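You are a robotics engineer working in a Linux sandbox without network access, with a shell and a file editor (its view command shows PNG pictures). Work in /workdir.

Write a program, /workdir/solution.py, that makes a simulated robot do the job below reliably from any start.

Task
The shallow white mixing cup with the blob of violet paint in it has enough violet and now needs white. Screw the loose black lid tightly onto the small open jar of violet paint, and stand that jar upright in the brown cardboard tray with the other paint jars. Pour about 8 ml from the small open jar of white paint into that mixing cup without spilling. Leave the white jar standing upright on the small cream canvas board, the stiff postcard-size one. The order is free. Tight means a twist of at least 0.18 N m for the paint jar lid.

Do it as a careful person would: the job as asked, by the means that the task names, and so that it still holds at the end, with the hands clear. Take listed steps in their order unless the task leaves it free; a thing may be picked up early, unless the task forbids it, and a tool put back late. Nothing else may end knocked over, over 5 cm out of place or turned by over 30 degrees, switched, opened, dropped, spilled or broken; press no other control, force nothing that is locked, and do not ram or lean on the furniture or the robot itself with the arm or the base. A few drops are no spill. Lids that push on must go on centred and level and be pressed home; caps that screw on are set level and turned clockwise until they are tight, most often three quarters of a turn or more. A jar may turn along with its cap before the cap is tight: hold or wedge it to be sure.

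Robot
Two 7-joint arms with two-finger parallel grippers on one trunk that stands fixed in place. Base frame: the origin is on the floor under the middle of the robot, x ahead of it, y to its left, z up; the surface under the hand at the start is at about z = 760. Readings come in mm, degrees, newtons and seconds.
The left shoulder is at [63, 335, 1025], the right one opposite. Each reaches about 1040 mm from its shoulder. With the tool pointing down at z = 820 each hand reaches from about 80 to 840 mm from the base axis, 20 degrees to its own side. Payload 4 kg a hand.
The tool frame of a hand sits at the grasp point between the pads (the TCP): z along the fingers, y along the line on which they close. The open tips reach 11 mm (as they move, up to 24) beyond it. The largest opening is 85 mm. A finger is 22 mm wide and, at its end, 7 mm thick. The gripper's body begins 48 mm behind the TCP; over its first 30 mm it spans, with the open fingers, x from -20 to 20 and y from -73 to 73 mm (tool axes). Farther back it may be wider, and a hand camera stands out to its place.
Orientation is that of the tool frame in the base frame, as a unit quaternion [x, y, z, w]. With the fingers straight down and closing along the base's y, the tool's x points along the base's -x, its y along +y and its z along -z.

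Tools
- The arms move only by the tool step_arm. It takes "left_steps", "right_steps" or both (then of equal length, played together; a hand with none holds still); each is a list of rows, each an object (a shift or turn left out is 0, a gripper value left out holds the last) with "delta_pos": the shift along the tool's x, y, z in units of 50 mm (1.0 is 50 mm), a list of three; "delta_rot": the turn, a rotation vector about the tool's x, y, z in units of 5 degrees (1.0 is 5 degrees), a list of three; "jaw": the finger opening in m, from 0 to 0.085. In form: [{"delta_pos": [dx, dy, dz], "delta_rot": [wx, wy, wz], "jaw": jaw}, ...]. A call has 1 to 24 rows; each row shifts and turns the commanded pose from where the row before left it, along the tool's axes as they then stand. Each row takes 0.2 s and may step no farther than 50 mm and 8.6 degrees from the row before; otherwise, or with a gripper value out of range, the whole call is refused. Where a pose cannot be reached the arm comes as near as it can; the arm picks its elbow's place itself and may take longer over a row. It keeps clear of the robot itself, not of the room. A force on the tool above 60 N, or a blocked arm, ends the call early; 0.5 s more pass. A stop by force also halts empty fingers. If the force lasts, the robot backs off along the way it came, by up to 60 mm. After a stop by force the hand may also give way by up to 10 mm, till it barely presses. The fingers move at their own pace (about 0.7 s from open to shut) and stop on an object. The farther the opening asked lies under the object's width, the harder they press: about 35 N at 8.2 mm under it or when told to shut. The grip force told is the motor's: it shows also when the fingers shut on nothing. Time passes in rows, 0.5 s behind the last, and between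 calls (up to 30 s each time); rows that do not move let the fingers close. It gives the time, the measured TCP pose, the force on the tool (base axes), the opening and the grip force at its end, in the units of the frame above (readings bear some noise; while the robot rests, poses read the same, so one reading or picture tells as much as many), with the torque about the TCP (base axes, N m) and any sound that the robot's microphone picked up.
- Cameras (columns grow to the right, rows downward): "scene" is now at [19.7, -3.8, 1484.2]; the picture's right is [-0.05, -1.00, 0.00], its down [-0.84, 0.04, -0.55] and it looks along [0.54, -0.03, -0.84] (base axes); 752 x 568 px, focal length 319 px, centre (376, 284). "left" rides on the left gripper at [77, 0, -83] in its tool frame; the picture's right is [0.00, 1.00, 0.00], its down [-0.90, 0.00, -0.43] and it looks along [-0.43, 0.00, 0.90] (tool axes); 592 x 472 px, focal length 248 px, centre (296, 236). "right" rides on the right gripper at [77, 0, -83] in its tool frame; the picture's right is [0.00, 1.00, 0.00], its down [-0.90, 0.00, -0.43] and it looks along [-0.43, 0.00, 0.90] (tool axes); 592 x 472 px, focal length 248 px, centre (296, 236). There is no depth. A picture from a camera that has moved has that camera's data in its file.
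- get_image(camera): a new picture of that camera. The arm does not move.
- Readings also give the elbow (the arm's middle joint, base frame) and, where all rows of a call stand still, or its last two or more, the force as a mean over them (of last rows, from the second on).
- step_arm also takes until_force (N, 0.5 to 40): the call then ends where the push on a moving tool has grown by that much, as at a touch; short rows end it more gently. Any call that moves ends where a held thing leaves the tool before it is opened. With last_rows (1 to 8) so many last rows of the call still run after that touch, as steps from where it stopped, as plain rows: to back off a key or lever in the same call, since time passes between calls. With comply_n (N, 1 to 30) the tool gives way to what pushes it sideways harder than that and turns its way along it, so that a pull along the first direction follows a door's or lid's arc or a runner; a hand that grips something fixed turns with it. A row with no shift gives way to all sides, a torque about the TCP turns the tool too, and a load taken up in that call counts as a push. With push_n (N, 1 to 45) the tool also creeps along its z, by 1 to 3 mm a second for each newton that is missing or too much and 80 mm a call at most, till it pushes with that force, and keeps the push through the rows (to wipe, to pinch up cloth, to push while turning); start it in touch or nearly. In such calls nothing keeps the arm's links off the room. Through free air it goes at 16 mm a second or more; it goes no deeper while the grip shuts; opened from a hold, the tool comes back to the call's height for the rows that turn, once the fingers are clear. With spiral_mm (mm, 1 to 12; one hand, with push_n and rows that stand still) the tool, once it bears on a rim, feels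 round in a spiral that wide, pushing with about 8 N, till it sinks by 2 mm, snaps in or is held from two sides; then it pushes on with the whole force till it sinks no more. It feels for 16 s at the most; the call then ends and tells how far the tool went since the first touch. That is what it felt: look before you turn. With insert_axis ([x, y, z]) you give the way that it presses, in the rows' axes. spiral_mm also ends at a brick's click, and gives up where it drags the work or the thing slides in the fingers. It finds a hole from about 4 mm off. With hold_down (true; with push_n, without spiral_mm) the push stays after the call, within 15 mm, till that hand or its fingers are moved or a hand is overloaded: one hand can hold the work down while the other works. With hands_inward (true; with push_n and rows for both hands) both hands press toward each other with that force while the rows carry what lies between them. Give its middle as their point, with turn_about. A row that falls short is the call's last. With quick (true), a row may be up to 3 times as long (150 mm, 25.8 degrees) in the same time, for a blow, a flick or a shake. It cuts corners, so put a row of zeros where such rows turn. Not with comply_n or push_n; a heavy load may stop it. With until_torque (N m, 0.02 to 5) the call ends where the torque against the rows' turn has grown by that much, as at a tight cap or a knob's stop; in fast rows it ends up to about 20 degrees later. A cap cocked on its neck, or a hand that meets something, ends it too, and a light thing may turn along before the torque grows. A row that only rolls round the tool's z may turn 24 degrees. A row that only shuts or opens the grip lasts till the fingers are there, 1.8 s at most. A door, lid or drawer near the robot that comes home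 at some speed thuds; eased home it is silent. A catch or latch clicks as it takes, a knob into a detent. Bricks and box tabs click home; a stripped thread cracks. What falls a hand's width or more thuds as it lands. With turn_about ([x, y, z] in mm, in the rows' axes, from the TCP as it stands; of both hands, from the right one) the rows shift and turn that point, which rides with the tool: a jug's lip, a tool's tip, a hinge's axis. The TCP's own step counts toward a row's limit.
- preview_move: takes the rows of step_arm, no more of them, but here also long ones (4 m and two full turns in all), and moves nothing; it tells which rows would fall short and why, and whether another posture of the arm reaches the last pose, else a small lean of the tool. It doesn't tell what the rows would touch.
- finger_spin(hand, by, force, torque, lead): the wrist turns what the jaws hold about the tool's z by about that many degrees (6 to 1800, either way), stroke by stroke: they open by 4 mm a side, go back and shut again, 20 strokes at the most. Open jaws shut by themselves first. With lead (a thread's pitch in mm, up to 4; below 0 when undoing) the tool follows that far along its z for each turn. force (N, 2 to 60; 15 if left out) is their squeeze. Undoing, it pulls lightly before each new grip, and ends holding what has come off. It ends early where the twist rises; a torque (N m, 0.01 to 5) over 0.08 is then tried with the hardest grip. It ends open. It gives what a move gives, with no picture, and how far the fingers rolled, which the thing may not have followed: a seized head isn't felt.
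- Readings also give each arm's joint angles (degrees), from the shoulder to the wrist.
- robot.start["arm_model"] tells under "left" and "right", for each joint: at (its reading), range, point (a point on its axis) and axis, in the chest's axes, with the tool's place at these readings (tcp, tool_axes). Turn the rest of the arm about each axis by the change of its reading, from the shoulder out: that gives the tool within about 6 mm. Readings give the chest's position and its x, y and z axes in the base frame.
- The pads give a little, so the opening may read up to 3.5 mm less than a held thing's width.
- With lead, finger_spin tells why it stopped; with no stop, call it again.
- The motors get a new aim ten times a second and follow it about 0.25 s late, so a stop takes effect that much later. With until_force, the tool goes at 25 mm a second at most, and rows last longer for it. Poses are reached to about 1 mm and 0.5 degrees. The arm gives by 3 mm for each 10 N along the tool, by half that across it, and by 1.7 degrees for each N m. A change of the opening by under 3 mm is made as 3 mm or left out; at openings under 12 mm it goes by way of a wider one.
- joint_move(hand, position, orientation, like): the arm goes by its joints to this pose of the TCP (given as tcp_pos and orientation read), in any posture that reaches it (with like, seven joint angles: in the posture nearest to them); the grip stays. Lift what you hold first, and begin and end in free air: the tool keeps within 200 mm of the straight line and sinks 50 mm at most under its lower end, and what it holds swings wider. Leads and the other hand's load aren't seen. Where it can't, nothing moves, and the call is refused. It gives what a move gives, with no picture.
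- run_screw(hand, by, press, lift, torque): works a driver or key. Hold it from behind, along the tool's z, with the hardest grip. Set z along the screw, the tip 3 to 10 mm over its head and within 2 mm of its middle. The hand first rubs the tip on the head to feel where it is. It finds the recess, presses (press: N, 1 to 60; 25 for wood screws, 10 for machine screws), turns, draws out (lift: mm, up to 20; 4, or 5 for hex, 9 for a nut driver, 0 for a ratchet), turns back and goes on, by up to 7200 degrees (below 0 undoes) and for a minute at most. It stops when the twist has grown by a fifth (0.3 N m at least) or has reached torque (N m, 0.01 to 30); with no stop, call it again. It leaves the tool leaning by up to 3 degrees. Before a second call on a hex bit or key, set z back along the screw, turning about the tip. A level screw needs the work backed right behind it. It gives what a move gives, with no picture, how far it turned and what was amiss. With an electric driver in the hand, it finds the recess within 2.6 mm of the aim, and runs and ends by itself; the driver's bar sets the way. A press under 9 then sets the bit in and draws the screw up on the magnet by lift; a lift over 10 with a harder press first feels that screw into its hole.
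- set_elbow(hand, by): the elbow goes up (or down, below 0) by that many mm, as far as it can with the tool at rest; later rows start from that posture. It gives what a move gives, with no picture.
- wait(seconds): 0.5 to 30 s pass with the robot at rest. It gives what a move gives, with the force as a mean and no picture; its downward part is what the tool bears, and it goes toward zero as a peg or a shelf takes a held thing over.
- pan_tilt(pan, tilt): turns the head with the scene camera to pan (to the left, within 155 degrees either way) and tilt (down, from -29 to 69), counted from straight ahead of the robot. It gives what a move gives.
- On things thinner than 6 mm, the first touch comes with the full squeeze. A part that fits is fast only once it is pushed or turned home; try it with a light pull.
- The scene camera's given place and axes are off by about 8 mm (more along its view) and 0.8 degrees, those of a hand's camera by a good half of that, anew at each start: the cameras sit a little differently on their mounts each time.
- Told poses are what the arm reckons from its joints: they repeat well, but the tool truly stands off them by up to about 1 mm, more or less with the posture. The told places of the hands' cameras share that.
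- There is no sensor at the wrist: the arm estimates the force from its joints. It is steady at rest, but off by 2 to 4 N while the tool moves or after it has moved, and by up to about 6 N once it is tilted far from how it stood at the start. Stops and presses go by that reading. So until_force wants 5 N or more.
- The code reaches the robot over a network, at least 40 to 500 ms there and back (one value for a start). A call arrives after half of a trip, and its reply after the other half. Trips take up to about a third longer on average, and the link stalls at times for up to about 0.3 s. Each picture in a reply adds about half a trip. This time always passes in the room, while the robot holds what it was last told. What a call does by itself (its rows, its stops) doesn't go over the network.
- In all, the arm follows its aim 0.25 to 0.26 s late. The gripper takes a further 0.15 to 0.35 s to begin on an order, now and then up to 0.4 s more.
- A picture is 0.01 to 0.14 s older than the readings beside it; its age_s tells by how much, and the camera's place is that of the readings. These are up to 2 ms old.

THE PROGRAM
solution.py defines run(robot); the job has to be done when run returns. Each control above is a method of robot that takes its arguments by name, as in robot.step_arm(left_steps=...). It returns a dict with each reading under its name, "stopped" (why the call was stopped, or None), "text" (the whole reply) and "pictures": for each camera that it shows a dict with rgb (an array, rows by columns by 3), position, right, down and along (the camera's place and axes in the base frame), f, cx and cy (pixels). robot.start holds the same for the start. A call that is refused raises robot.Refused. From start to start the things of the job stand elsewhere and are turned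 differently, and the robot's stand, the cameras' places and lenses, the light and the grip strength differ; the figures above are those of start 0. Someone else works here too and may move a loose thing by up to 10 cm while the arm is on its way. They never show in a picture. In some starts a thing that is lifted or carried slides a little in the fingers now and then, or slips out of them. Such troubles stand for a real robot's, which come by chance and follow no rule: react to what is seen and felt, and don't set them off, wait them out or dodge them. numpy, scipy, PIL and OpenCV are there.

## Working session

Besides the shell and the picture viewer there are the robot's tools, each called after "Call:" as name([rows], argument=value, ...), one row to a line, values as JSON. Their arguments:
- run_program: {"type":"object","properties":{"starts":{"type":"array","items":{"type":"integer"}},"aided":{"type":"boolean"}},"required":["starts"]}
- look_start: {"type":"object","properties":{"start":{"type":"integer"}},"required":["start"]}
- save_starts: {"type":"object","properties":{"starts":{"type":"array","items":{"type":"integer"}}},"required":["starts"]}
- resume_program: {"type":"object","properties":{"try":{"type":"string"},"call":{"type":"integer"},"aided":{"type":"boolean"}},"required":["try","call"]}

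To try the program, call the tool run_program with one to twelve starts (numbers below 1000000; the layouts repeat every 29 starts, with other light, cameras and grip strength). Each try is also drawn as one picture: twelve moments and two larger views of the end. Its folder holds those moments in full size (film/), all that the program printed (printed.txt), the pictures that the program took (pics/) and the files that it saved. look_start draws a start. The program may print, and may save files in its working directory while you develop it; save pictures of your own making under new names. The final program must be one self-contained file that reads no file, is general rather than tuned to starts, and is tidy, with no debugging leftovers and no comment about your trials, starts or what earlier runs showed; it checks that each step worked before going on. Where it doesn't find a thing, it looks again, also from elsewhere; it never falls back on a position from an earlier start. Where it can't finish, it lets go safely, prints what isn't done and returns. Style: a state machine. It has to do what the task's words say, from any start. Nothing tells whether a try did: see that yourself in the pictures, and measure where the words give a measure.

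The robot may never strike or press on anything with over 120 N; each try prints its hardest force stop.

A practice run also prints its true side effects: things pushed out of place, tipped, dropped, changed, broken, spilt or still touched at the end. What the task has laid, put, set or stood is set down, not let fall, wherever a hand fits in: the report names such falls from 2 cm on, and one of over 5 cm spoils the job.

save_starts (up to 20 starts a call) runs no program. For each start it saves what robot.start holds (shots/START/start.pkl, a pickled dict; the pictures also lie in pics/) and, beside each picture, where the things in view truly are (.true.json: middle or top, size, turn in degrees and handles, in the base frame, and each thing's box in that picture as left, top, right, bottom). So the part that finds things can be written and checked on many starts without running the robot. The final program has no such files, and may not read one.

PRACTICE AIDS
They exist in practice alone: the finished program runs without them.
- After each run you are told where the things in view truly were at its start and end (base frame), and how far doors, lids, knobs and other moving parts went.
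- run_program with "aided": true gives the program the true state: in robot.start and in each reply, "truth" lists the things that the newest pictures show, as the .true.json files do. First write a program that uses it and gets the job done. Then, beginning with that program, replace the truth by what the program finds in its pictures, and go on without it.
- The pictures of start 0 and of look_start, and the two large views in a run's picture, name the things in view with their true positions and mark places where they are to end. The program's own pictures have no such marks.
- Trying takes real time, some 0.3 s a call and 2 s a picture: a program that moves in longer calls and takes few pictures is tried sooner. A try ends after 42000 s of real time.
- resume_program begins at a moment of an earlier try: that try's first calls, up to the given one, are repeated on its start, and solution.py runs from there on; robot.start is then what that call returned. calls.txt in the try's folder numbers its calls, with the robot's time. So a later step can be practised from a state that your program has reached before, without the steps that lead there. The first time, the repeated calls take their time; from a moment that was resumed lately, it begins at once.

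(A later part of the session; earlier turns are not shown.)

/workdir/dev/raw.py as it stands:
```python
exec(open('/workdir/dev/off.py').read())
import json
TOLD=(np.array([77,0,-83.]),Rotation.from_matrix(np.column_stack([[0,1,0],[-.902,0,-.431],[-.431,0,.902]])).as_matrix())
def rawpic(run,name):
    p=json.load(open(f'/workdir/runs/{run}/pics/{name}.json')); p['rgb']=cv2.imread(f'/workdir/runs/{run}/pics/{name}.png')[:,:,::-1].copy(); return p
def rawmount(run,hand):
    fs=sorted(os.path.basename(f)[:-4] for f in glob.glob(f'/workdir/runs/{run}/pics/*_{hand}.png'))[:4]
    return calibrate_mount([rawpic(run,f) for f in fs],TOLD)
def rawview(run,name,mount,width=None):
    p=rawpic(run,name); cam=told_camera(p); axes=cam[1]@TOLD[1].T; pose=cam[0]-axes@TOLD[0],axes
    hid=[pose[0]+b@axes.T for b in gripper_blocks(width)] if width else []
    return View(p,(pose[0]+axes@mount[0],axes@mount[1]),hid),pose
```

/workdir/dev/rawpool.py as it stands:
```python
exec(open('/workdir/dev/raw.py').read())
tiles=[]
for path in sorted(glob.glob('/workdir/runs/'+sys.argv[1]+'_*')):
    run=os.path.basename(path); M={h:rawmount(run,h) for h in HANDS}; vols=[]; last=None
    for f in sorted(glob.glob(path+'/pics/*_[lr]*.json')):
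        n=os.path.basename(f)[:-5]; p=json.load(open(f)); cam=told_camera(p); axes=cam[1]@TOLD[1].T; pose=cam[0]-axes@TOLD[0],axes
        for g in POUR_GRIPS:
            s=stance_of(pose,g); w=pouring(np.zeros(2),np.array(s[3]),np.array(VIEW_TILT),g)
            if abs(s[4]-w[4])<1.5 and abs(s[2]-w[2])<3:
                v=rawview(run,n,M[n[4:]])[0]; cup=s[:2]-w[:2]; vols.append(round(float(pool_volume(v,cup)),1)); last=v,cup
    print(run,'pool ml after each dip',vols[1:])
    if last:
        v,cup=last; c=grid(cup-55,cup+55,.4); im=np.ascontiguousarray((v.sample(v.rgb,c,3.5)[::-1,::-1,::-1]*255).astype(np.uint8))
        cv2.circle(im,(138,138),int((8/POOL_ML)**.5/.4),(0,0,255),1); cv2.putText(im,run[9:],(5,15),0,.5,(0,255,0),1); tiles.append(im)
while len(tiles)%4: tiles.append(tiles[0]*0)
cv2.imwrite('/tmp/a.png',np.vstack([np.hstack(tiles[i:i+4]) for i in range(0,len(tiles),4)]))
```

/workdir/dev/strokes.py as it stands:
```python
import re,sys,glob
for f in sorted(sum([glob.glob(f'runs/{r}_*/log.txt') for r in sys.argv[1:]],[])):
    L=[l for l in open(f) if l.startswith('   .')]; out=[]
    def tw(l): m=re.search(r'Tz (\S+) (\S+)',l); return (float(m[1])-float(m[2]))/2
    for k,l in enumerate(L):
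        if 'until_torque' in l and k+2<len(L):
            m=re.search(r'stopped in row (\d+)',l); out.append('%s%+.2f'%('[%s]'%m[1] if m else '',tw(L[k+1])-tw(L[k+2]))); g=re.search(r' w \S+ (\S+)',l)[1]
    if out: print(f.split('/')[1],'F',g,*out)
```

Call:
run_program(starts=[1048,1049,1050,1051,1052,1053,1054,1055,1056,1057,1058,1059])

```text
start 1048: the program ran to its end; ended at 490 s after 234 calls; force stops 0; side effects: none; picture: runs/026_start1048/film.png
truly, at the start (base frame, mm): violet paint jar middle [594.0, -3.0, 779.0], turned -78.0 degrees; paint tray top [923.0, 22.0, 761.0], turned 8.0 degrees; white paint jar middle [270.0, 160.0, 779.0], turned -116.0 degrees; mixing cup middle [373.0, 39.0, 775.0], turned -13.0 degrees; postcard-size canvas board middle [352.0, -97.0, 762.0], turned 90.0 degrees; blank drawing sheet middle [595.0, 335.0, 760.0], its own corners [[514.0, 435.0, 760.0], [529.0, 225.0, 760.0], [676.0, 235.0, 760.0], [661.0, 445.0, 760.0]], 100% lying open; grass painting middle [611.0, -50.0, 760.0], its own corners [[537.0, 53.0, 760.0], [540.0, -158.0, 760.0], [688.0, -154.0, 760.0], [687.0, 55.0, 760.0]], 100% lying open; bottle cap middle [570.0, 150.0, 766.0], turned -90.0 degrees; paint jar lid middle [650.0, 140.0, 765.0], turned -90.0 degrees; desk fan vanes middle [843.0, 488.0, 1025.0], turned to 0.0 degrees (shut 0.0, open 180.0); spare mixing cup middle [610.0, -355.0, 775.0], turned -50.0 degrees; pen drawer middle [454.0, 330.0, 656.0], slid to 0.0 (shut 0.0, open 320.0); pen cap middle [675.0, 543.0, 766.0], turned 5.0 degrees; bottle cap middle [828.0, 265.0, 768.0], turned -90.0 degrees
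truly, at the end (base frame, mm): violet paint jar middle [986.0, 50.0, 781.0], turned 150.0 degrees; paint tray top [923.0, 22.0, 761.0], turned 8.0 degrees; white paint jar middle [355.0, -97.0, 783.0], turned -134.0 degrees; mixing cup middle [373.0, 39.0, 775.0], turned -13.0 degrees; postcard-size canvas board middle [352.0, -97.0, 762.0], turned 89.0 degrees; wide flat paintbrush middle [410.0, -526.0, 764.0], turned -90.0 degrees; sponge middle [580.0, -610.0, 776.0]; fine liner brush middle [621.0, -490.0, 770.0], turned 0.0 degrees; round paintbrush middle [622.0, -450.0, 771.0], turned 0.0 degrees; spare mixing cup middle [610.0, -355.0, 775.0], turned -50.0 degrees; blank drawing sheet middle [595.0, 335.0, 760.0], its own corners [[514.0, 435.0, 760.0], [529.0, 225.0, 760.0], [676.0, 235.0, 760.0], [661.0, 445.0, 760.0]], 100% lying open; spare paint drawer middle [454.0, -430.0, 656.0], slid to 0.0 (shut 0.0, open 320.0); brush rest middle [675.0, -470.0, 770.0], turned -90.0 degrees; pen cap middle [675.0, 543.0, 766.0], turned 5.0 degrees; sketch pen middle [670.0, 596.0, 765.0], turned 5.0 degrees; pen drawer middle [454.0, 330.0, 656.0], slid to 0.0 (shut 0.0, open 320.0)
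truly, parts that move: desk fan vanes turns from 0 (shut) to 180 (open) degrees: 0 at the start, 0 to 0 on the way, 0 at the end; pen drawer slides from 0 (shut) to 320 (open) mm: 0 at the start, 0 to 0 on the way, 0 at the end; spare paint drawer slides from 0 (shut) to 320 (open) mm: 0 at the start, 0 to 0 on the way, 0 at the end
The job is done.

start 1049: the program ran to its end; ended at 447 s after 222 calls; force stops 0; side effects: none; picture: runs/026_start1049/film.png
truly, at the start (base frame, mm): violet paint jar middle [499.0, -175.0, 779.0], turned 90.0 degrees; paint tray top [783.0, 56.0, 761.0], turned -90.0 degrees; white paint jar middle [279.0, 186.0, 779.0], turned 108.0 degrees; mixing cup middle [416.0, 71.0, 775.0], turned 171.0 degrees; postcard-size canvas board middle [295.0, -213.0, 762.0], turned 154.0 degrees; bottle cap middle [520.0, 200.0, 766.0], turned -90.0 degrees; paint jar lid middle [600.0, 190.0, 765.0], turned -90.0 degrees; blank drawing sheet middle [545.0, 385.0, 760.0], its own corners [[464.0, 484.0, 760.0], [479.0, 275.0, 760.0], [626.0, 285.0, 760.0], [612.0, 495.0, 760.0]], 100% lying open; grass painting middle [561.0, -1.0, 760.0], its own corners [[487.0, 103.0, 760.0], [490.0, -108.0, 760.0], [638.0, -105.0, 760.0], [637.0, 105.0, 760.0]], 100% lying open; paint jar lid middle [756.0, 131.0, 796.0], turned -82.0 degrees; paint jar lid middle [756.0, 81.0, 796.0], turned -104.0 degrees; green paint jar middle [756.0, 131.0, 781.0], turned -82.0 degrees; spare mixing cup middle [560.0, -305.0, 775.0], turned -50.0 degrees; red paint jar middle [756.0, 81.0, 781.0], turned -104.0 degrees; small bottle cap middle [778.0, 221.0, 769.0], turned -10.0 degrees; paint jar lid middle [756.0, 31.0, 796.0],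 turned -70.0 degrees
truly, at the end (base frame, mm): violet paint jar middle [800.0, -12.0, 781.0], turned 115.0 degrees; paint tray top [783.0, 56.0, 761.0], turned -90.0 degrees; white paint jar middle [296.0, -211.0, 783.0], turned 116.0 degrees; mixing cup middle [416.0, 71.0, 775.0], turned 171.0 degrees; postcard-size canvas board middle [295.0, -213.0, 762.0], turned 154.0 degrees; wide flat paintbrush middle [360.0, -476.0, 764.0], turned -90.0 degrees; sponge middle [530.0, -560.0, 776.0]; fine liner brush middle [570.0, -440.0, 770.0], turned 0.0 degrees; blank drawing sheet middle [545.0, 385.0, 760.0], its own corners [[464.0, 484.0, 760.0], [479.0, 275.0, 760.0], [626.0, 285.0, 760.0], [612.0, 495.0, 760.0]], 100% lying open; round paintbrush middle [572.0, -400.0, 771.0], turned 0.0 degrees; brush rest middle [625.0, -420.0, 770.0], turned -90.0 degrees; spare mixing cup middle [560.0, -305.0, 775.0], turned -50.0 degrees; pen cap middle [625.0, 593.0, 766.0], turned 5.0 degrees; sketch pen middle [620.0, 646.0, 765.0], turned 5.0 degrees; desk fan vanes middle [793.0, 537.0, 1025.0], turned to 0.0 degrees (shut 0.0, open 180.0); bottle cap middle [520.0, 200.0, 766.0], turned -90.0 degrees
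truly, parts that move: desk fan vanes turns from 0 (shut) to 180 (open) degrees: 0 at the start, 0 to 0 on the way, 0 at the end
The job is done.

start 1050: the program ran to its end; ended at 441 s after 255 calls; force stops 0; side effects: none; picture: runs/026_start1050/film.png
truly, at the start (base frame, mm): violet paint jar middle [456.0, 106.0, 779.0], turned -175.0 degrees; white paint jar middle [424.0, 185.0, 779.0], turned 7.0 degrees; mixing cup middle [268.0, -96.0, 775.0], turned -17.0 degrees; postcard-size canvas board middle [389.0, -293.0, 762.0], turned -6.0 degrees; spare mixing cup middle [560.0, -355.0, 775.0], turned -50.0 degrees; bottle cap middle [520.0, 150.0, 766.0], turned -90.0 degrees; grass painting middle [561.0, -51.0, 760.0], its own corners [[487.0, 53.0, 760.0], [490.0, -158.0, 760.0], [638.0, -155.0, 760.0], [637.0, 55.0, 760.0]], 100% lying open; blank drawing sheet middle [545.0, 335.0, 760.0], its own corners [[464.0, 434.0, 760.0], [479.0, 225.0, 760.0], [626.0, 235.0, 760.0], [612.0, 445.0, 760.0]], 100% lying open; paint jar lid middle [600.0, 140.0, 765.0], turned -90.0 degrees; water jar middle [720.0, -305.0, 804.0], turned -90.0 degrees; round paintbrush middle [572.0, -450.0, 771.0], turned 0.0 degrees; water bottle cap middle [850.0, -220.0, 867.0], turned -90.0 degrees; paint jar lid middle [769.0, -32.0, 796.0], turned -30.0 degrees; desk fan vanes middle [793.0, 487.0, 1025.0], turned to 0.0 degrees (shut 0.0, open 180.0); brush rest middle [625.0, -470.0, 770.0], turned -90.0 degrees; fine liner brush middle [570.0, -490.0, 770.0], turned 0.0 degrees
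truly, at the end (base frame, mm): violet paint jar middle [884.0, -67.0, 781.0], turned 101.0 degrees; white paint jar middle [390.0, -294.0, 783.0], turned -1.0 degrees; mixing cup middle [268.0, -96.0, 775.0], turned -17.0 degrees; postcard-size canvas board middle [389.0, -293.0, 762.0], turned -6.0 degrees; wide flat paintbrush middle [360.0, -526.0, 764.0], turned -90.0 degrees; sponge middle [530.0, -610.0, 776.0]; fine liner brush middle [570.0, -490.0, 770.0], turned 0.0 degrees; round paintbrush middle [572.0, -450.0, 771.0], turned 0.0 degrees; spare mixing cup middle [560.0, -355.0, 775.0], turned -50.0 degrees; blank drawing sheet middle [545.0, 335.0, 760.0], its own corners [[464.0, 434.0, 760.0], [479.0, 225.0, 760.0], [626.0, 235.0, 760.0], [612.0, 445.0, 760.0]], 100% lying open; brush rest middle [625.0, -470.0, 770.0], turned -90.0 degrees; pen cap middle [625.0, 543.0, 766.0], turned 5.0 degrees; sketch pen middle [620.0, 596.0, 765.0], turned 5.0 degrees; desk fan vanes middle [793.0, 487.0, 1025.0], turned to 0.0 degrees (shut 0.0, open 180.0)
truly, parts that move: desk fan vanes turns from 0 (shut) to 180 (open) degrees: 0 at the start, 0 to 0 on the way, 0 at the end
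The job is done.

start 1051: the program ran to its end; ended at 537 s after 258 calls; force stops 0; side effects: none; picture: runs/026_start1051/film.png
truly, at the start (base frame, mm): violet paint jar middle [485.0, -162.0, 779.0], turned 114.0 degrees; paint tray top [810.0, 42.0, 761.0], turned -87.0 degrees; white paint jar middle [345.0, 96.0, 779.0], turned -74.0 degrees; mixing cup middle [309.0, -57.0, 775.0], turned -145.0 degrees; postcard-size canvas board middle [322.0, -244.0, 762.0], turned 72.0 degrees; bottle cap middle [520.0, 200.0, 766.0], turned -90.0 degrees; paint jar lid middle [600.0, 190.0, 765.0], turned -90.0 degrees; spare mixing cup middle [560.0, -305.0, 775.0], turned -50.0 degrees; grass painting middle [561.0, -1.0, 760.0], its own corners [[487.0, 103.0, 760.0], [490.0, -108.0, 760.0], [638.0, -105.0, 760.0], [637.0, 105.0, 760.0]], 100% lying open; round paintbrush middle [572.0, -400.0, 771.0], turned 0.0 degrees; blank drawing sheet middle [545.0, 385.0, 760.0], its own corners [[464.0, 484.0, 760.0], [479.0, 275.0, 760.0], [626.0, 285.0, 760.0], [612.0, 495.0, 760.0]], 100% lying open; fine liner brush middle [570.0, -440.0, 770.0], turned 0.0 degrees; water jar middle [720.0, -255.0, 804.0], turned -90.0 degrees; brush rest middle [625.0, -420.0, 770.0], turned -90.0 degrees; paint jar lid middle [779.0, 115.0, 796.0], turned -79.0 degrees; green paint jar middle [779.0, 115.0, 781.0], turned -79.0 degrees
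truly, at the end (base frame, mm): violet paint jar middle [831.0, -20.0, 781.0], turned 133.0 degrees; paint tray top [810.0, 42.0, 761.0], turned -87.0 degrees; white paint jar middle [323.0, -245.0, 783.0], turned -85.0 degrees; mixing cup middle [309.0, -57.0, 775.0], turned -145.0 degrees; postcard-size canvas board middle [322.0, -244.0, 762.0], turned 72.0 degrees; wide flat paintbrush middle [360.0, -476.0, 764.0], turned -90.0 degrees; sponge middle [530.0, -560.0, 776.0]; fine liner brush middle [570.0, -440.0, 770.0], turned 0.0 degrees; blank drawing sheet middle [545.0, 385.0, 760.0], its own corners [[464.0, 484.0, 760.0], [479.0, 275.0, 760.0], [626.0, 285.0, 760.0], [612.0, 495.0, 760.0]], 100% lying open; round paintbrush middle [572.0, -400.0, 771.0], turned 0.0 degrees; brush rest middle [625.0, -420.0, 770.0], turned -90.0 degrees; spare mixing cup middle [560.0, -305.0, 775.0], turned -50.0 degrees; pen cap middle [625.0, 593.0, 766.0], turned 5.0 degrees; sketch pen middle [620.0, 646.0, 765.0], turned 5.0 degrees; desk fan vanes middle [793.0, 537.0, 1025.0], turned to 0.0 degrees (shut 0.0, open 180.0); bottle cap middle [520.0, 200.0, 766.0], turned -90.0 degrees
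truly, parts that move: desk fan vanes turns from 0 (shut) to 180 (open) degrees: 0 at the start, 0 to 0 on the way, 0 at the end
Setback: the capped violet jar has slid in the left hand.
The job is done.

start 1052: the program ran to its end; ended at 438 s after 254 calls; force stops 0; side effects: none; picture: runs/026_start1052/film.png
truly, at the start (base frame, mm): violet paint jar middle [612.0, -227.0, 779.0], turned -90.0 degrees; paint tray top [713.0, -79.0, 761.0], turned 90.0 degrees; white paint jar middle [409.0, 173.0, 779.0], turned -42.0 degrees; mixing cup middle [435.0, 28.0, 775.0], turned -96.0 degrees; postcard-size canvas board middle [356.0, -327.0, 762.0], turned -102.0 degrees; bottle cap middle [520.0, 150.0, 766.0], turned -90.0 degrees; paint jar lid middle [600.0, 140.0, 765.0], turned -90.0 degrees; spare mixing cup middle [560.0, -355.0, 775.0], turned -50.0 degrees; blank drawing sheet middle [545.0, 335.0, 760.0], its own corners [[464.0, 435.0, 760.0], [479.0, 225.0, 760.0], [626.0, 235.0, 760.0], [611.0, 445.0, 760.0]], 100% lying open; grass painting middle [561.0, -50.0, 760.0], its own corners [[487.0, 53.0, 760.0], [490.0, -158.0, 760.0], [638.0, -154.0, 760.0], [637.0, 55.0, 760.0]], 100% lying open; paint jar lid middle [686.0, -154.0, 796.0], turned 102.0 degrees; paint jar lid middle [686.0, -104.0, 796.0], turned 68.0 degrees; black paint jar middle [686.0, -154.0, 781.0], turned 102.0 degrees; pink paint jar middle [686.0, -104.0, 781.0], turned 68.0 degrees
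truly, at the end (base frame, mm): violet paint jar middle [699.0, -26.0, 781.0], turned -111.0 degrees; paint tray top [713.0, -79.0, 761.0], turned 90.0 degrees; white paint jar middle [358.0, -328.0, 783.0], turned -62.0 degrees; mixing cup middle [435.0, 28.0, 775.0], turned -96.0 degrees; postcard-size canvas board middle [356.0, -327.0, 762.0], turned -102.0 degrees; wide flat paintbrush middle [360.0, -526.0, 764.0], turned -90.0 degrees; sponge middle [530.0, -610.0, 776.0]; fine liner brush middle [571.0, -490.0, 770.0], turned 0.0 degrees; round paintbrush middle [572.0, -450.0, 771.0], turned 0.0 degrees; spare mixing cup middle [560.0, -355.0, 775.0], turned -50.0 degrees; blank drawing sheet middle [545.0, 335.0, 760.0], its own corners [[464.0, 435.0, 760.0], [479.0, 225.0, 760.0], [626.0, 235.0, 760.0], [611.0, 445.0, 760.0]], 100% lying open; brush rest middle [625.0, -470.0, 770.0], turned -90.0 degrees; pen cap middle [625.0, 543.0, 766.0], turned 5.0 degrees; sketch pen middle [620.0, 596.0, 765.0], turned 5.0 degrees; desk fan vanes middle [793.0, 488.0, 1025.0], turned to 0.0 degrees (shut 0.0, open 180.0)
truly, parts that move: desk fan vanes turns from 0 (shut) to 180 (open) degrees: 0 at the start, 0 to 0 on the way, 0 at the end
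The job is done.

start 1053: the program ran to its end; ended at 509 s after 262 calls; force stops 0; side effects: none; picture: runs/026_start1053/film.png
truly, at the start (base frame, mm): violet paint jar middle [709.0, -163.0, 779.0], turned -28.0 degrees; paint tray top [929.0, 55.0, 761.0], turned -21.0 degrees; white paint jar middle [367.0, 274.0, 779.0], turned -30.0 degrees; mixing cup middle [300.0, 84.0, 775.0], turned 103.0 degrees; postcard-size canvas board middle [422.0, -231.0, 762.0], turned 133.0 degrees; bottle cap middle [570.0, 200.0, 766.0], turned -90.0 degrees; spare mixing cup middle [610.0, -305.0, 775.0], turned -50.0 degrees; grass painting middle [611.0, -1.0, 760.0], its own corners [[537.0, 103.0, 760.0], [540.0, -108.0, 760.0], [688.0, -105.0, 760.0], [687.0, 105.0, 760.0]], 100% lying open; paint jar lid middle [650.0, 190.0, 765.0], turned -90.0 degrees; blank drawing sheet middle [595.0, 385.0, 760.0], its own corners [[514.0, 484.0, 760.0], [529.0, 275.0, 760.0], [676.0, 285.0, 760.0], [662.0, 495.0, 760.0]], 100% lying open; round paintbrush middle [622.0, -400.0, 771.0], turned 0.0 degrees; wide flat paintbrush middle [410.0, -476.0, 764.0], turned -90.0 degrees
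truly, at the end (base frame, mm): violet paint jar middle [954.0, 68.0, 781.0], turned -119.0 degrees; paint tray top [929.0, 55.0, 761.0], turned -21.0 degrees; white paint jar middle [421.0, -229.0, 783.0], turned -43.0 degrees; mixing cup middle [300.0, 84.0, 775.0], turned 103.0 degrees; postcard-size canvas board middle [422.0, -231.0, 762.0], turned 133.0 degrees; wide flat paintbrush middle [410.0, -476.0, 764.0], turned -90.0 degrees; sponge middle [580.0, -560.0, 776.0]; fine liner brush middle [620.0, -440.0, 770.0], turned 0.0 degrees; blank drawing sheet middle [595.0, 385.0, 760.0], its own corners [[514.0, 484.0, 760.0], [529.0, 275.0, 760.0], [676.0, 285.0, 760.0], [662.0, 495.0, 760.0]], 100% lying open; round paintbrush middle [622.0, -400.0, 771.0], turned 0.0 degrees; spare mixing cup middle [610.0, -305.0, 775.0], turned -50.0 degrees; pen drawer middle [454.0, 380.0, 656.0], slid to 0.0 (shut 0.0, open 320.0); spare paint drawer middle [453.0, -380.0, 656.0], slid to 0.0 (shut 0.0, open 320.0); brush rest middle [675.0, -420.0, 770.0], turned -90.0 degrees; pen cap middle [675.0, 593.0, 766.0], turned 5.0 degrees; sketch pen middle [670.0, 646.0, 765.0], turned 5.0 degrees
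truly, parts that move: spare paint drawer slides from 0 (shut) to 320 (open) mm: 0 at the start, 0 to 0 on the way, 0 at the end; pen drawer slides from 0 (shut) to 320 (open) mm: 0 at the start, 0 to 0 on the way, 0 at the end
The job is done.

start 1054: the program ran to its end; ended at 542 s after 267 calls; force stops 0; side effects: none; picture: runs/026_start1054/film.png
truly, at the start (base frame, mm): violet paint jar middle [596.0, 4.0, 779.0], turned 17.0 degrees; paint tray top [895.0, 47.0, 761.0], turned 84.0 degrees; white paint jar middle [366.0, 223.0, 779.0], turned -4.0 degrees; mixing cup middle [401.0, 8.0, 775.0], turned 135.0 degrees; postcard-size canvas board middle [300.0, -287.0, 762.0], turned 98.0 degrees; spare mixing cup middle [610.0, -255.0, 775.0], turned -50.0 degrees; bottle cap middle [570.0, 250.0, 766.0], turned -90.0 degrees; round paintbrush middle [622.0, -350.0, 771.0], turned 0.0 degrees; paint jar lid middle [650.0, 240.0, 765.0], turned -90.0 degrees; fine liner brush middle [621.0, -390.0, 770.0], turned 0.0 degrees; water jar middle [770.0, -205.0, 804.0], turned -90.0 degrees; brush rest middle [675.0, -370.0, 770.0], turned -90.0 degrees; blank drawing sheet middle [595.0, 435.0, 760.0], its own corners [[514.0, 535.0, 760.0], [529.0, 325.0, 760.0], [676.0, 335.0, 760.0], [661.0, 545.0, 760.0]], 100% lying open; wide flat paintbrush middle [410.0, -426.0, 764.0], turned -90.0 degrees; grass painting middle [611.0, 50.0, 760.0], its own corners [[537.0, 153.0, 760.0], [540.0, -58.0, 760.0], [688.0, -54.0, 760.0], [687.0, 155.0, 760.0]], 100% lying open; spare paint drawer middle [454.0, -330.0, 656.0], slid to 0.0 (shut 0.0, open 320.0)
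truly, at the end (base frame, mm): violet paint jar middle [885.0, 101.0, 781.0], turned 3.0 degrees; paint tray top [895.0, 47.0, 761.0], turned 84.0 degrees; white paint jar middle [298.0, -286.0, 783.0], turned -26.0 degrees; mixing cup middle [401.0, 8.0, 775.0], turned 135.0 degrees; postcard-size canvas board middle [300.0, -287.0, 762.0], turned 98.0 degrees; wide flat paintbrush middle [410.0, -426.0, 764.0], turned -90.0 degrees; sponge middle [580.0, -510.0, 776.0]; blank drawing sheet middle [595.0, 435.0, 760.0], its own corners [[514.0, 535.0, 760.0], [529.0, 325.0, 760.0], [676.0, 335.0, 760.0], [661.0, 545.0, 760.0]], 100% lying open; fine liner brush middle [621.0, -390.0, 770.0], turned 0.0 degrees; round paintbrush middle [622.0, -350.0, 771.0], turned 0.0 degrees; pen drawer middle [454.0, 430.0, 656.0], slid to 0.0 (shut 0.0, open 320.0); bottle cap middle [570.0, 250.0, 766.0], turned -90.0 degrees; brush rest middle [675.0, -370.0, 770.0], turned -90.0 degrees; spare paint drawer middle [454.0, -330.0, 656.0], slid to 0.0 (shut 0.0, open 320.0); pen cap middle [675.0, 643.0, 766.0], turned 5.0 degrees; spare mixing cup middle [610.0, -255.0, 775.0], turned -50.0 degrees
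truly, parts that move: spare paint drawer slides from 0 (shut) to 320 (open) mm: 0 at the start, 0 to 0 on the way, 0 at the end; pen drawer slides from 0 (shut) to 320 (open) mm: 0 at the start, 0 to 0 on the way, 0 at the end
Setback: the white jar has slid in the left hand.
The job is done.

start 1055: the program ran to its end; ended at 465 s after 246 calls; force stops 0; side effects: none; picture: runs/026_start1055/film.png
truly, at the start (base frame, mm): violet paint jar middle [698.0, 141.0, 779.0], turned -158.0 degrees; paint tray top [924.0, 59.0, 761.0], turned -132.0 degrees; white paint jar middle [469.0, 325.0, 779.0], turned -18.0 degrees; mixing cup middle [278.0, -106.0, 775.0], turned 150.0 degrees; postcard-size canvas board middle [296.0, -234.0, 762.0], turned -177.0 degrees; bottle cap middle [570.0, 200.0, 766.0], turned -90.0 degrees; blank drawing sheet middle [595.0, 385.0, 760.0], its own corners [[514.0, 484.0, 760.0], [529.0, 275.0, 760.0], [676.0, 285.0, 760.0], [662.0, 495.0, 760.0]], 100% lying open; spare mixing cup middle [610.0, -305.0, 775.0], turned -50.0 degrees; paint jar lid middle [650.0, 190.0, 765.0], turned -90.0 degrees; grass painting middle [611.0, -1.0, 760.0], its own corners [[537.0, 103.0, 760.0], [540.0, -108.0, 760.0], [688.0, -105.0, 760.0], [687.0, 105.0, 760.0]], 100% lying open; round paintbrush middle [622.0, -400.0, 771.0], turned 0.0 degrees
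truly, at the end (base frame, mm): violet paint jar middle [923.0, 29.0, 781.0], turned -140.0 degrees; paint tray top [924.0, 59.0, 761.0], turned -132.0 degrees; white paint jar middle [299.0, -235.0, 783.0], turned 19.0 degrees; mixing cup middle [278.0, -106.0, 775.0], turned 150.0 degrees; postcard-size canvas board middle [296.0, -234.0, 762.0], turned -177.0 degrees; wide flat paintbrush middle [410.0, -476.0, 764.0], turned -90.0 degrees; sponge middle [580.0, -560.0, 776.0]; fine liner brush middle [620.0, -440.0, 770.0], turned 0.0 degrees; blank drawing sheet middle [595.0, 385.0, 760.0], its own corners [[514.0, 484.0, 760.0], [529.0, 275.0, 760.0], [676.0, 285.0, 760.0], [662.0, 495.0, 760.0]], 100% lying open; round paintbrush middle [622.0, -400.0, 771.0], turned 0.0 degrees; spare mixing cup middle [610.0, -305.0, 775.0], turned -50.0 degrees; spare paint drawer middle [453.0, -380.0, 656.0], slid to 0.0 (shut 0.0, open 320.0); brush rest middle [675.0, -420.0, 770.0], turned -90.0 degrees; pen cap middle [675.0, 593.0, 766.0], turned 5.0 degrees; sketch pen middle [670.0, 646.0, 765.0], turned 5.0 degrees; bottle cap middle [570.0, 200.0, 766.0], turned -90.0 degrees
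truly, parts that move: spare paint drawer slides from 0 (shut) to 320 (open) mm: 0 at the start, 0 to 0 on the way, 0 at the end; desk fan speed dial turns from 0 (shut) to 120 (open) degrees: 0 at the start, 0 to 0 on the way, 0 at the end
The job is done.

start 1056: the program ran to its end; ended at 467 s after 253 calls; force stops 0; side effects: none; picture: runs/026_start1056/film.png
truly, at the start (base frame, mm): violet paint jar middle [648.0, -114.0, 779.0], turned -57.0 degrees; paint tray top [871.0, -7.0, 761.0], turned 29.0 degrees; white paint jar middle [412.0, 50.0, 779.0], turned -169.0 degrees; mixing cup middle [430.0, 212.0, 775.0], turned -15.0 degrees; postcard-size canvas board middle [255.0, -186.0, 762.0], turned 52.0 degrees; bottle cap middle [520.0, 200.0, 766.0], turned -90.0 degrees; paint jar lid middle [600.0, 190.0, 765.0], turned -90.0 degrees; grass painting middle [561.0, -1.0, 760.0], its own corners [[487.0, 103.0, 760.0], [490.0, -108.0, 760.0], [638.0, -105.0, 760.0], [637.0, 105.0, 760.0]], 100% lying open; spare mixing cup middle [560.0, -305.0, 775.0], turned -50.0 degrees; blank drawing sheet middle [545.0, 385.0, 760.0], its own corners [[464.0, 484.0, 760.0], [479.0, 275.0, 760.0], [626.0, 285.0, 760.0], [612.0, 495.0, 760.0]], 100% lying open; water jar middle [720.0, -255.0, 804.0], turned -90.0 degrees
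truly, at the end (base frame, mm): violet paint jar middle [909.0, 26.0, 781.0], turned -37.0 degrees; white paint jar middle [258.0, -185.0, 783.0], turned 170.0 degrees; mixing cup middle [430.0, 212.0, 775.0], turned -15.0 degrees; postcard-size canvas board middle [255.0, -186.0, 762.0], turned 52.0 degrees; wide flat paintbrush middle [360.0, -476.0, 764.0], turned -90.0 degrees; sponge middle [530.0, -560.0, 776.0]; fine liner brush middle [570.0, -440.0, 770.0], turned 0.0 degrees; blank drawing sheet middle [545.0, 385.0, 760.0], its own corners [[464.0, 484.0, 760.0], [479.0, 275.0, 760.0], [626.0, 285.0, 760.0], [612.0, 495.0, 760.0]], 100% lying open; round paintbrush middle [572.0, -400.0, 771.0], turned 0.0 degrees; brush rest middle [625.0, -420.0, 770.0], turned -90.0 degrees; spare mixing cup middle [560.0, -305.0, 775.0], turned -50.0 degrees; pen cap middle [625.0, 593.0, 766.0], turned 5.0 degrees; sketch pen middle [620.0, 646.0, 765.0], turned 5.0 degrees; desk fan vanes middle [793.0, 537.0, 1025.0], turned to 0.0 degrees (shut 0.0, open 180.0); bottle cap middle [520.0, 200.0, 766.0], turned -90.0 degrees
truly, parts that move: desk fan vanes turns from 0 (shut) to 180 (open) degrees: 0 at the start, 0 to 0 on the way, 0 at the end; desk fan speed dial turns from 0 (shut) to 120 (open) degrees: 0 at the start, 0 to 0 on the way, 0 at the end
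The job is done.

start 1057: the program ran to its end; ended at 434 s after 215 calls; force stops 0; side effects: none; picture: runs/026_start1057/film.png
truly, at the start (base frame, mm): violet paint jar middle [497.0, 95.0, 779.0], turned 152.0 degrees; paint tray top [819.0, 33.0, 761.0], turned -15.0 degrees; white paint jar middle [363.0, 304.0, 779.0], turned -1.0 degrees; mixing cup middle [320.0, 201.0, 775.0], turned -177.0 degrees; postcard-size canvas board middle [250.0, -24.0, 762.0], turned -6.0 degrees; blank drawing sheet middle [545.0, 385.0, 760.0], its own corners [[464.0, 484.0, 760.0], [479.0, 275.0, 760.0], [626.0, 285.0, 760.0], [612.0, 495.0, 760.0]], 100% lying open; desk fan vanes middle [793.0, 537.0, 1025.0], turned to 0.0 degrees (shut 0.0, open 180.0); bottle cap middle [520.0, 200.0, 766.0], turned -90.0 degrees; paint jar lid middle [600.0, 190.0, 765.0], turned -90.0 degrees; pen cap middle [625.0, 593.0, 766.0], turned 5.0 degrees; grass painting middle [561.0, -1.0, 760.0], its own corners [[487.0, 103.0, 760.0], [490.0, -108.0, 760.0], [638.0, -105.0, 760.0], [637.0, 105.0, 760.0]], 100% lying open; desk fan speed dial middle [779.0, 512.0, 807.0], turned to 0.0 degrees (shut 0.0, open 120.0); bottle cap middle [778.0, 315.0, 768.0], turned -90.0 degrees; sketch pen middle [620.0, 646.0, 765.0], turned 5.0 degrees; desk fan middle [812.0, 574.0, 959.0], turned -28.0 degrees; wide bottle cap middle [778.0, 268.0, 768.0], turned -50.0 degrees
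truly, at the end (base frame, mm): violet paint jar middle [884.0, 36.0, 781.0], turned 30.0 degrees; paint tray top [819.0, 33.0, 761.0], turned -15.0 degrees; white paint jar middle [252.0, -25.0, 783.0], turned -22.0 degrees; mixing cup middle [320.0, 201.0, 775.0], turned -177.0 degrees; postcard-size canvas board middle [250.0, -24.0, 762.0], turned -6.0 degrees; wide flat paintbrush middle [360.0, -476.0, 764.0], turned -90.0 degrees; sponge middle [530.0, -560.0, 776.0]; fine liner brush middle [570.0, -440.0, 770.0], turned 0.0 degrees; blank drawing sheet middle [545.0, 385.0, 760.0], its own corners [[464.0, 484.0, 760.0], [479.0, 275.0, 760.0], [626.0, 285.0, 760.0], [612.0, 495.0, 760.0]], 100% lying open; round paintbrush middle [572.0, -400.0, 771.0], turned 0.0 degrees; brush rest middle [625.0, -420.0, 770.0], turned -90.0 degrees; spare mixing cup middle [560.0, -305.0, 775.0], turned -50.0 degrees; pen cap middle [625.0, 593.0, 766.0], turned 5.0 degrees; sketch pen middle [620.0, 646.0, 765.0], turned 5.0 degrees; desk fan vanes middle [793.0, 537.0, 1025.0], turned to 0.0 degrees (shut 0.0, open 180.0); bottle cap middle [520.0, 200.0, 766.0], turned -90.0 degrees
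truly, parts that move: desk fan vanes turns from 0 (shut) to 180 (open) degrees: 0 at the start, 0 to 0 on the way, 0 at the end; desk fan speed dial turns from 0 (shut) to 120 (open) degrees: 0 at the start, 0 to 0 on the way, 0 at the end
The job is done.

start 1058: the program ran to its end; ended at 462 s after 235 calls; force stops 0; side effects: none; picture: runs/026_start1058/film.png
truly, at the start (base frame, mm): violet paint jar middle [494.0, 83.0, 779.0], turned -120.0 degrees; paint tray top [871.0, -12.0, 761.0], turned -120.0 degrees; white paint jar middle [461.0, -65.0, 779.0], turned -36.0 degrees; mixing cup middle [271.0, 143.0, 775.0], turned -176.0 degrees; postcard-size canvas board middle [342.0, -167.0, 762.0], turned 21.0 degrees; spare mixing cup middle [560.0, -305.0, 775.0], turned -50.0 degrees; grass painting middle [561.0, -1.0, 760.0], its own corners [[487.0, 103.0, 760.0], [490.0, -108.0, 760.0], [638.0, -105.0, 760.0], [637.0, 105.0, 760.0]], 100% lying open; water jar middle [720.0, -255.0, 804.0], turned -90.0 degrees; bottle cap middle [520.0, 200.0, 766.0], turned -90.0 degrees; round paintbrush middle [572.0, -400.0, 771.0], turned 0.0 degrees; water bottle cap middle [850.0, -170.0, 867.0], turned -90.0 degrees; paint jar lid middle [810.0, -63.0, 796.0], turned -125.0 degrees; brush rest middle [625.0, -420.0, 770.0], turned -90.0 degrees; paint jar lid middle [600.0, 190.0, 765.0], turned -90.0 degrees; fine liner brush middle [570.0, -440.0, 770.0], turned 0.0 degrees; blue paint jar middle [810.0, -63.0, 781.0], turned -125.0 degrees
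truly, at the end (base frame, mm): violet paint jar middle [879.0, -38.0, 781.0], turned -173.0 degrees; white paint jar middle [344.0, -167.0, 783.0], turned -45.0 degrees; mixing cup middle [271.0, 143.0, 775.0], turned -176.0 degrees; postcard-size canvas board middle [342.0, -167.0, 762.0], turned 21.0 degrees; wide flat paintbrush middle [360.0, -476.0, 764.0], turned -90.0 degrees; sponge middle [530.0, -560.0, 776.0]; fine liner brush middle [570.0, -440.0, 770.0], turned 0.0 degrees; blank drawing sheet middle [545.0, 385.0, 760.0], its own corners [[464.0, 484.0, 760.0], [479.0, 275.0, 760.0], [626.0, 285.0, 760.0], [612.0, 495.0, 760.0]], 100% lying open; round paintbrush middle [572.0, -400.0, 771.0], turned 0.0 degrees; brush rest middle [625.0, -420.0, 770.0], turned -90.0 degrees; spare mixing cup middle [560.0, -305.0, 775.0], turned -50.0 degrees; pen cap middle [625.0, 593.0, 766.0], turned 5.0 degrees; desk fan vanes middle [793.0, 537.0, 1025.0], turned to 0.0 degrees (shut 0.0, open 180.0); bottle cap middle [520.0, 200.0, 766.0], turned -90.0 degrees
truly, parts that move: desk fan vanes turns from 0 (shut) to 180 (open) degrees: 0 at the start, 0 to 0 on the way, 0 at the end
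The job is done.

start 1059: the program ran to its end; ended at 503 s after 264 calls; force stops 0; side effects: none; picture: runs/026_start1059/film.png
truly, at the start (base frame, mm): violet paint jar middle [686.0, -167.0, 779.0], turned 107.0 degrees; paint tray top [810.0, 64.0, 761.0], turned -166.0 degrees; white paint jar middle [443.0, 159.0, 779.0], turned 32.0 degrees; mixing cup middle [438.0, -267.0, 775.0], turned -175.0 degrees; postcard-size canvas board middle [241.0, -41.0, 762.0], turned -161.0 degrees; bottle cap middle [520.0, 200.0, 766.0], turned -90.0 degrees; spare mixing cup middle [560.0, -305.0, 775.0], turned -50.0 degrees; paint jar lid middle [600.0, 190.0, 765.0], turned -90.0 degrees; round paintbrush middle [572.0, -400.0, 771.0], turned 0.0 degrees; grass painting middle [561.0, -1.0, 760.0], its own corners [[487.0, 103.0, 760.0], [490.0, -108.0, 760.0], [638.0, -105.0, 760.0], [637.0, 105.0, 760.0]], 100% lying open; fine liner brush middle [570.0, -440.0, 770.0], turned 0.0 degrees; water jar middle [720.0, -255.0, 804.0], turned -90.0 degrees; brush rest middle [625.0, -420.0, 770.0], turned -90.0 degrees; wide flat paintbrush middle [360.0, -476.0, 764.0], turned -90.0 degrees; paint jar lid middle [731.0, 71.0, 796.0], turned -171.0 degrees; blank drawing sheet middle [545.0, 385.0, 760.0], its own corners [[464.0, 484.0, 760.0], [479.0, 275.0, 760.0], [626.0, 285.0, 760.0], [612.0, 495.0, 760.0]], 100% lying open
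truly, at the end (base frame, mm): violet paint jar middle [780.0, 41.0, 781.0], turned 65.0 degrees; paint tray top [810.0, 64.0, 761.0], turned -166.0 degrees; white paint jar middle [244.0, -41.0, 783.0], turned 42.0 degrees; mixing cup middle [438.0, -267.0, 775.0], turned -175.0 degrees; postcard-size canvas board middle [241.0, -41.0, 762.0], turned -161.0 degrees; wide flat paintbrush middle [360.0, -476.0, 764.0], turned -90.0 degrees; sponge middle [530.0, -560.0, 776.0]; fine liner brush middle [570.0, -440.0, 770.0], turned 0.0 degrees; blank drawing sheet middle [545.0, 385.0, 760.0], its own corners [[464.0, 484.0, 760.0], [479.0, 275.0, 760.0], [626.0, 285.0, 760.0], [612.0, 495.0, 760.0]], 100% lying open; round paintbrush middle [572.0, -400.0, 771.0], turned 0.0 degrees; brush rest middle [625.0, -420.0, 770.0], turned -90.0 degrees; spare mixing cup middle [560.0, -305.0, 775.0], turned -50.0 degrees; pen cap middle [625.0, 593.0, 766.0], turned 5.0 degrees; sketch pen middle [620.0, 646.0, 765.0], turned 5.0 degrees; desk fan vanes middle [793.0, 537.0, 1025.0], turned to 0.0 degrees (shut 0.0, open 180.0); bottle cap middle [520.0, 200.0, 766.0], turned -90.0 degrees
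truly, parts that move: desk fan vanes turns from 0 (shut) to 180 (open) degrees: 0 at the start, 0 to 0 on the way, 0 at the end
The job is done.
```

```bash
cd /workdir && python3 dev/rawpool.py 026; python3 dev/strokes.py 020 018 | cut -c1-170; cat runs/02[46]_*/printed.txt | sort | uniq -c; md5sum solution.py runs/026_start1059/solution.py; grep -n "open(\|import \|print(" solution.py; grep -n "#" solution.py | grep -v -- "# ---" | cut -c1-130
```

```text
026_start1048 pool ml after each dip [3.5, 5.9, 7.4, 7.9]
026_start1049 pool ml after each dip [3.2, 5.8, 8.8, 10.0]
026_start1050 pool ml after each dip [3.5, 6.6, 8.8, 10.0]
026_start1051 pool ml after each dip [3.0, 5.2, 7.0, 8.4]
026_start1052 pool ml after each dip [3.4, 6.9, 7.6, 9.5]
026_start1053 pool ml after each dip [3.4, 6.3, 7.9, 9.0]
026_start1054 pool ml after each dip [2.6, 5.0, 7.1, 8.5, 9.3]
026_start1055 pool ml after each dip [3.6, 6.3, 7.7, 8.5]
026_start1056 pool ml after each dip [3.9, 6.3, 8.5, 9.5]
026_start1057 pool ml after each dip [3.5, 6.2, 8.0, 8.8]
026_start1058 pool ml after each dip [3.2, 4.9, 8.0, 8.7]
026_start1059 pool ml after each dip [3.8, 5.9, 6.7, 8.0]
018_start1 F 21.9 +0.02 +0.09 +0.13 +0.12 -0.08 +0.06 +0.01 +0.32 [3]-0.17 [5]+0.14 +0.05 +0.01 +0.16 -0.05 +0.05 -0.05 +0.18 +0.23 [4]+0.02 [3]-0.20 [3]-0.19
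018_start5 F 22.4 +0.05 +0.06 +0.07 +0.02 +0.04 -0.01 +0.07 [14]+0.09 [3]-0.23 [3]-0.06
020_start1004 F 40.6 +0.04 +0.02 +0.12 +0.01 -0.01 +0.01 +0.02 +0.23 [4]+0.04 [3]-0.12 [3]+0.04
020_start1005 F 21.7 -0.01 -0.04 -0.01 +0.01 -0.00 -0.11 +0.13 +0.32 [8]-0.12 [3]+0.04
020_start1006 F 37.6 +0.14 +0.10 +0.10 +0.11 +0.11 +0.05 -0.08 [14]+0.01 [3]+0.23 [3]+0.14
020_start1009 F 43.0 -0.08 +0.00 -0.04 +0.14 +0.13 +0.06 -0.02 +0.35 [3]+0.24 [3]+0.04
      1 Setback: joint_move was refused: it found no way there; nothing moved.
      2 Setback: the capped violet jar has slid in the left hand.
      1 Setback: the lid slipped out of the left hand.
      1 Setback: the violet jar has slid in the right hand.
      1 Setback: the white jar has slid in the left hand.
      2 Setback: the white jar slipped out of the right hand.
     24 The job is done.
479631dab47849d1622532abb644e65a  solution.py
479631dab47849d1622532abb644e65a  runs/026_start1059/solution.py
13:from collections import Counter, namedtuple
15:import cv2
16:import numpy as np
17:from scipy import ndimage
18:from scipy.optimize import least_squares
19:from scipy.spatial.transform import Rotation
1174:                print(f"Setback: {setback}.")
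1182:        print("Not done: " + ", ".join(missing) + "." if missing else "The job is done.")
25:WRIST = 309.5  # from the TCP back to the middle of the wrist
26:LIMB = 50.0  # radius of the arm
28:# Round things as stacks of circles (radius, height), boxes as (length, width, height).
109:CELLS = grid((-100.0, -750.0), (1150.0, 750.0), CELL)  # maps of the table have this shape
120:# Straight outline edges of the open gripper's one half, in the tool frame.
127:POOL_DEPTH = 3.5  # height of the widest part of a pool of this thick paint
128:POOL_ML = 0.0186  # its volume over its squared radius
236:        # Tint, which a shadow leaves as it is, and a little brightness.
367:        # Glare may turn the paint in the mouth white, all but a ring along the rim.
373:        # On a pale ground, the glass shows only as a grey ring.
387:        # Seen from straight above, a black lid has a sheen all over but for its edge.
450:            # A sheet of paper fits three of the board's sides, but never both long ones.
646:# The lean it is taken with, the thing's foot in the tool frame, the opening on the way to it.
649:# Ways to work at one place (an array [way, step] of stances), and what speaks against each.
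933:        self.left_at = {}  # where each thing last left a hand
1110:SPOTS = grid((340, -200), (640, 260), 20.0).reshape(-1, 2)  # where a thing may be set aside
1112:STAGE = 40.0  # how far a thing is carried low between two looks at it
1115:CAPPING_REACH = 675.0  # how far from its shoulder the left hand works fingers-down
1116:OVER_MOUTH = 96.0  # height of the lid from which the jar's mouth shows beside it
1117:STROKE = 56.0  # the turn of one stroke on the lid; more would meet the hand that holds the jar
1118:STROKE_TIPS = 35.0  # height of the fingertips in these strokes
1119:STOP_TORQUE = 0.42  # N m; well over what is asked, since the reading is noisy
1120:FIRM_TWIST = 0.24  # N m; what counts as tight where the fingers slip before that stop
1121:LEAST_TURN = 180.0  # a lid that sticks sooner sits cocked
1124:LIP = (12.0, 38.0)  # ahead of the jar's foot, and above it
1125:VIEW_TILT = 60.0  # nothing runs out yet, and the camera sees the cup's whole floor
1126:# Dips of a jar with the usual fill: the ml poured in all after each, its tilt, and its seconds.
1129:CRISP_ML = 4.5  # a larger pool has a film round it, and may measure more than it is
1133:MOST_SETBACKS = 7  # for each of the two jars
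1184:    # What the program knows of the table.
1275:    # Moves that several states share.
1370:    # States: looking, deciding, and starting afresh.
1488:    # States: the lid and the violet jar.
1705:    # States: the white jar.
```

View /tmp/a.png

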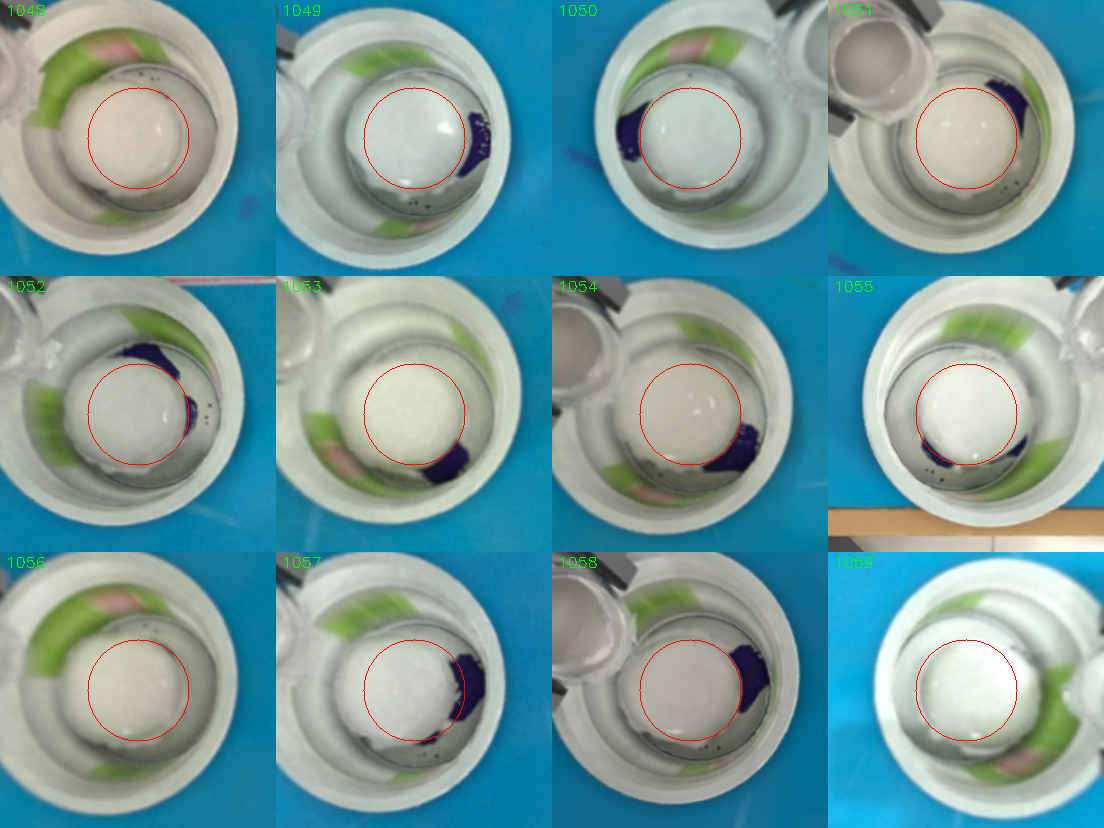

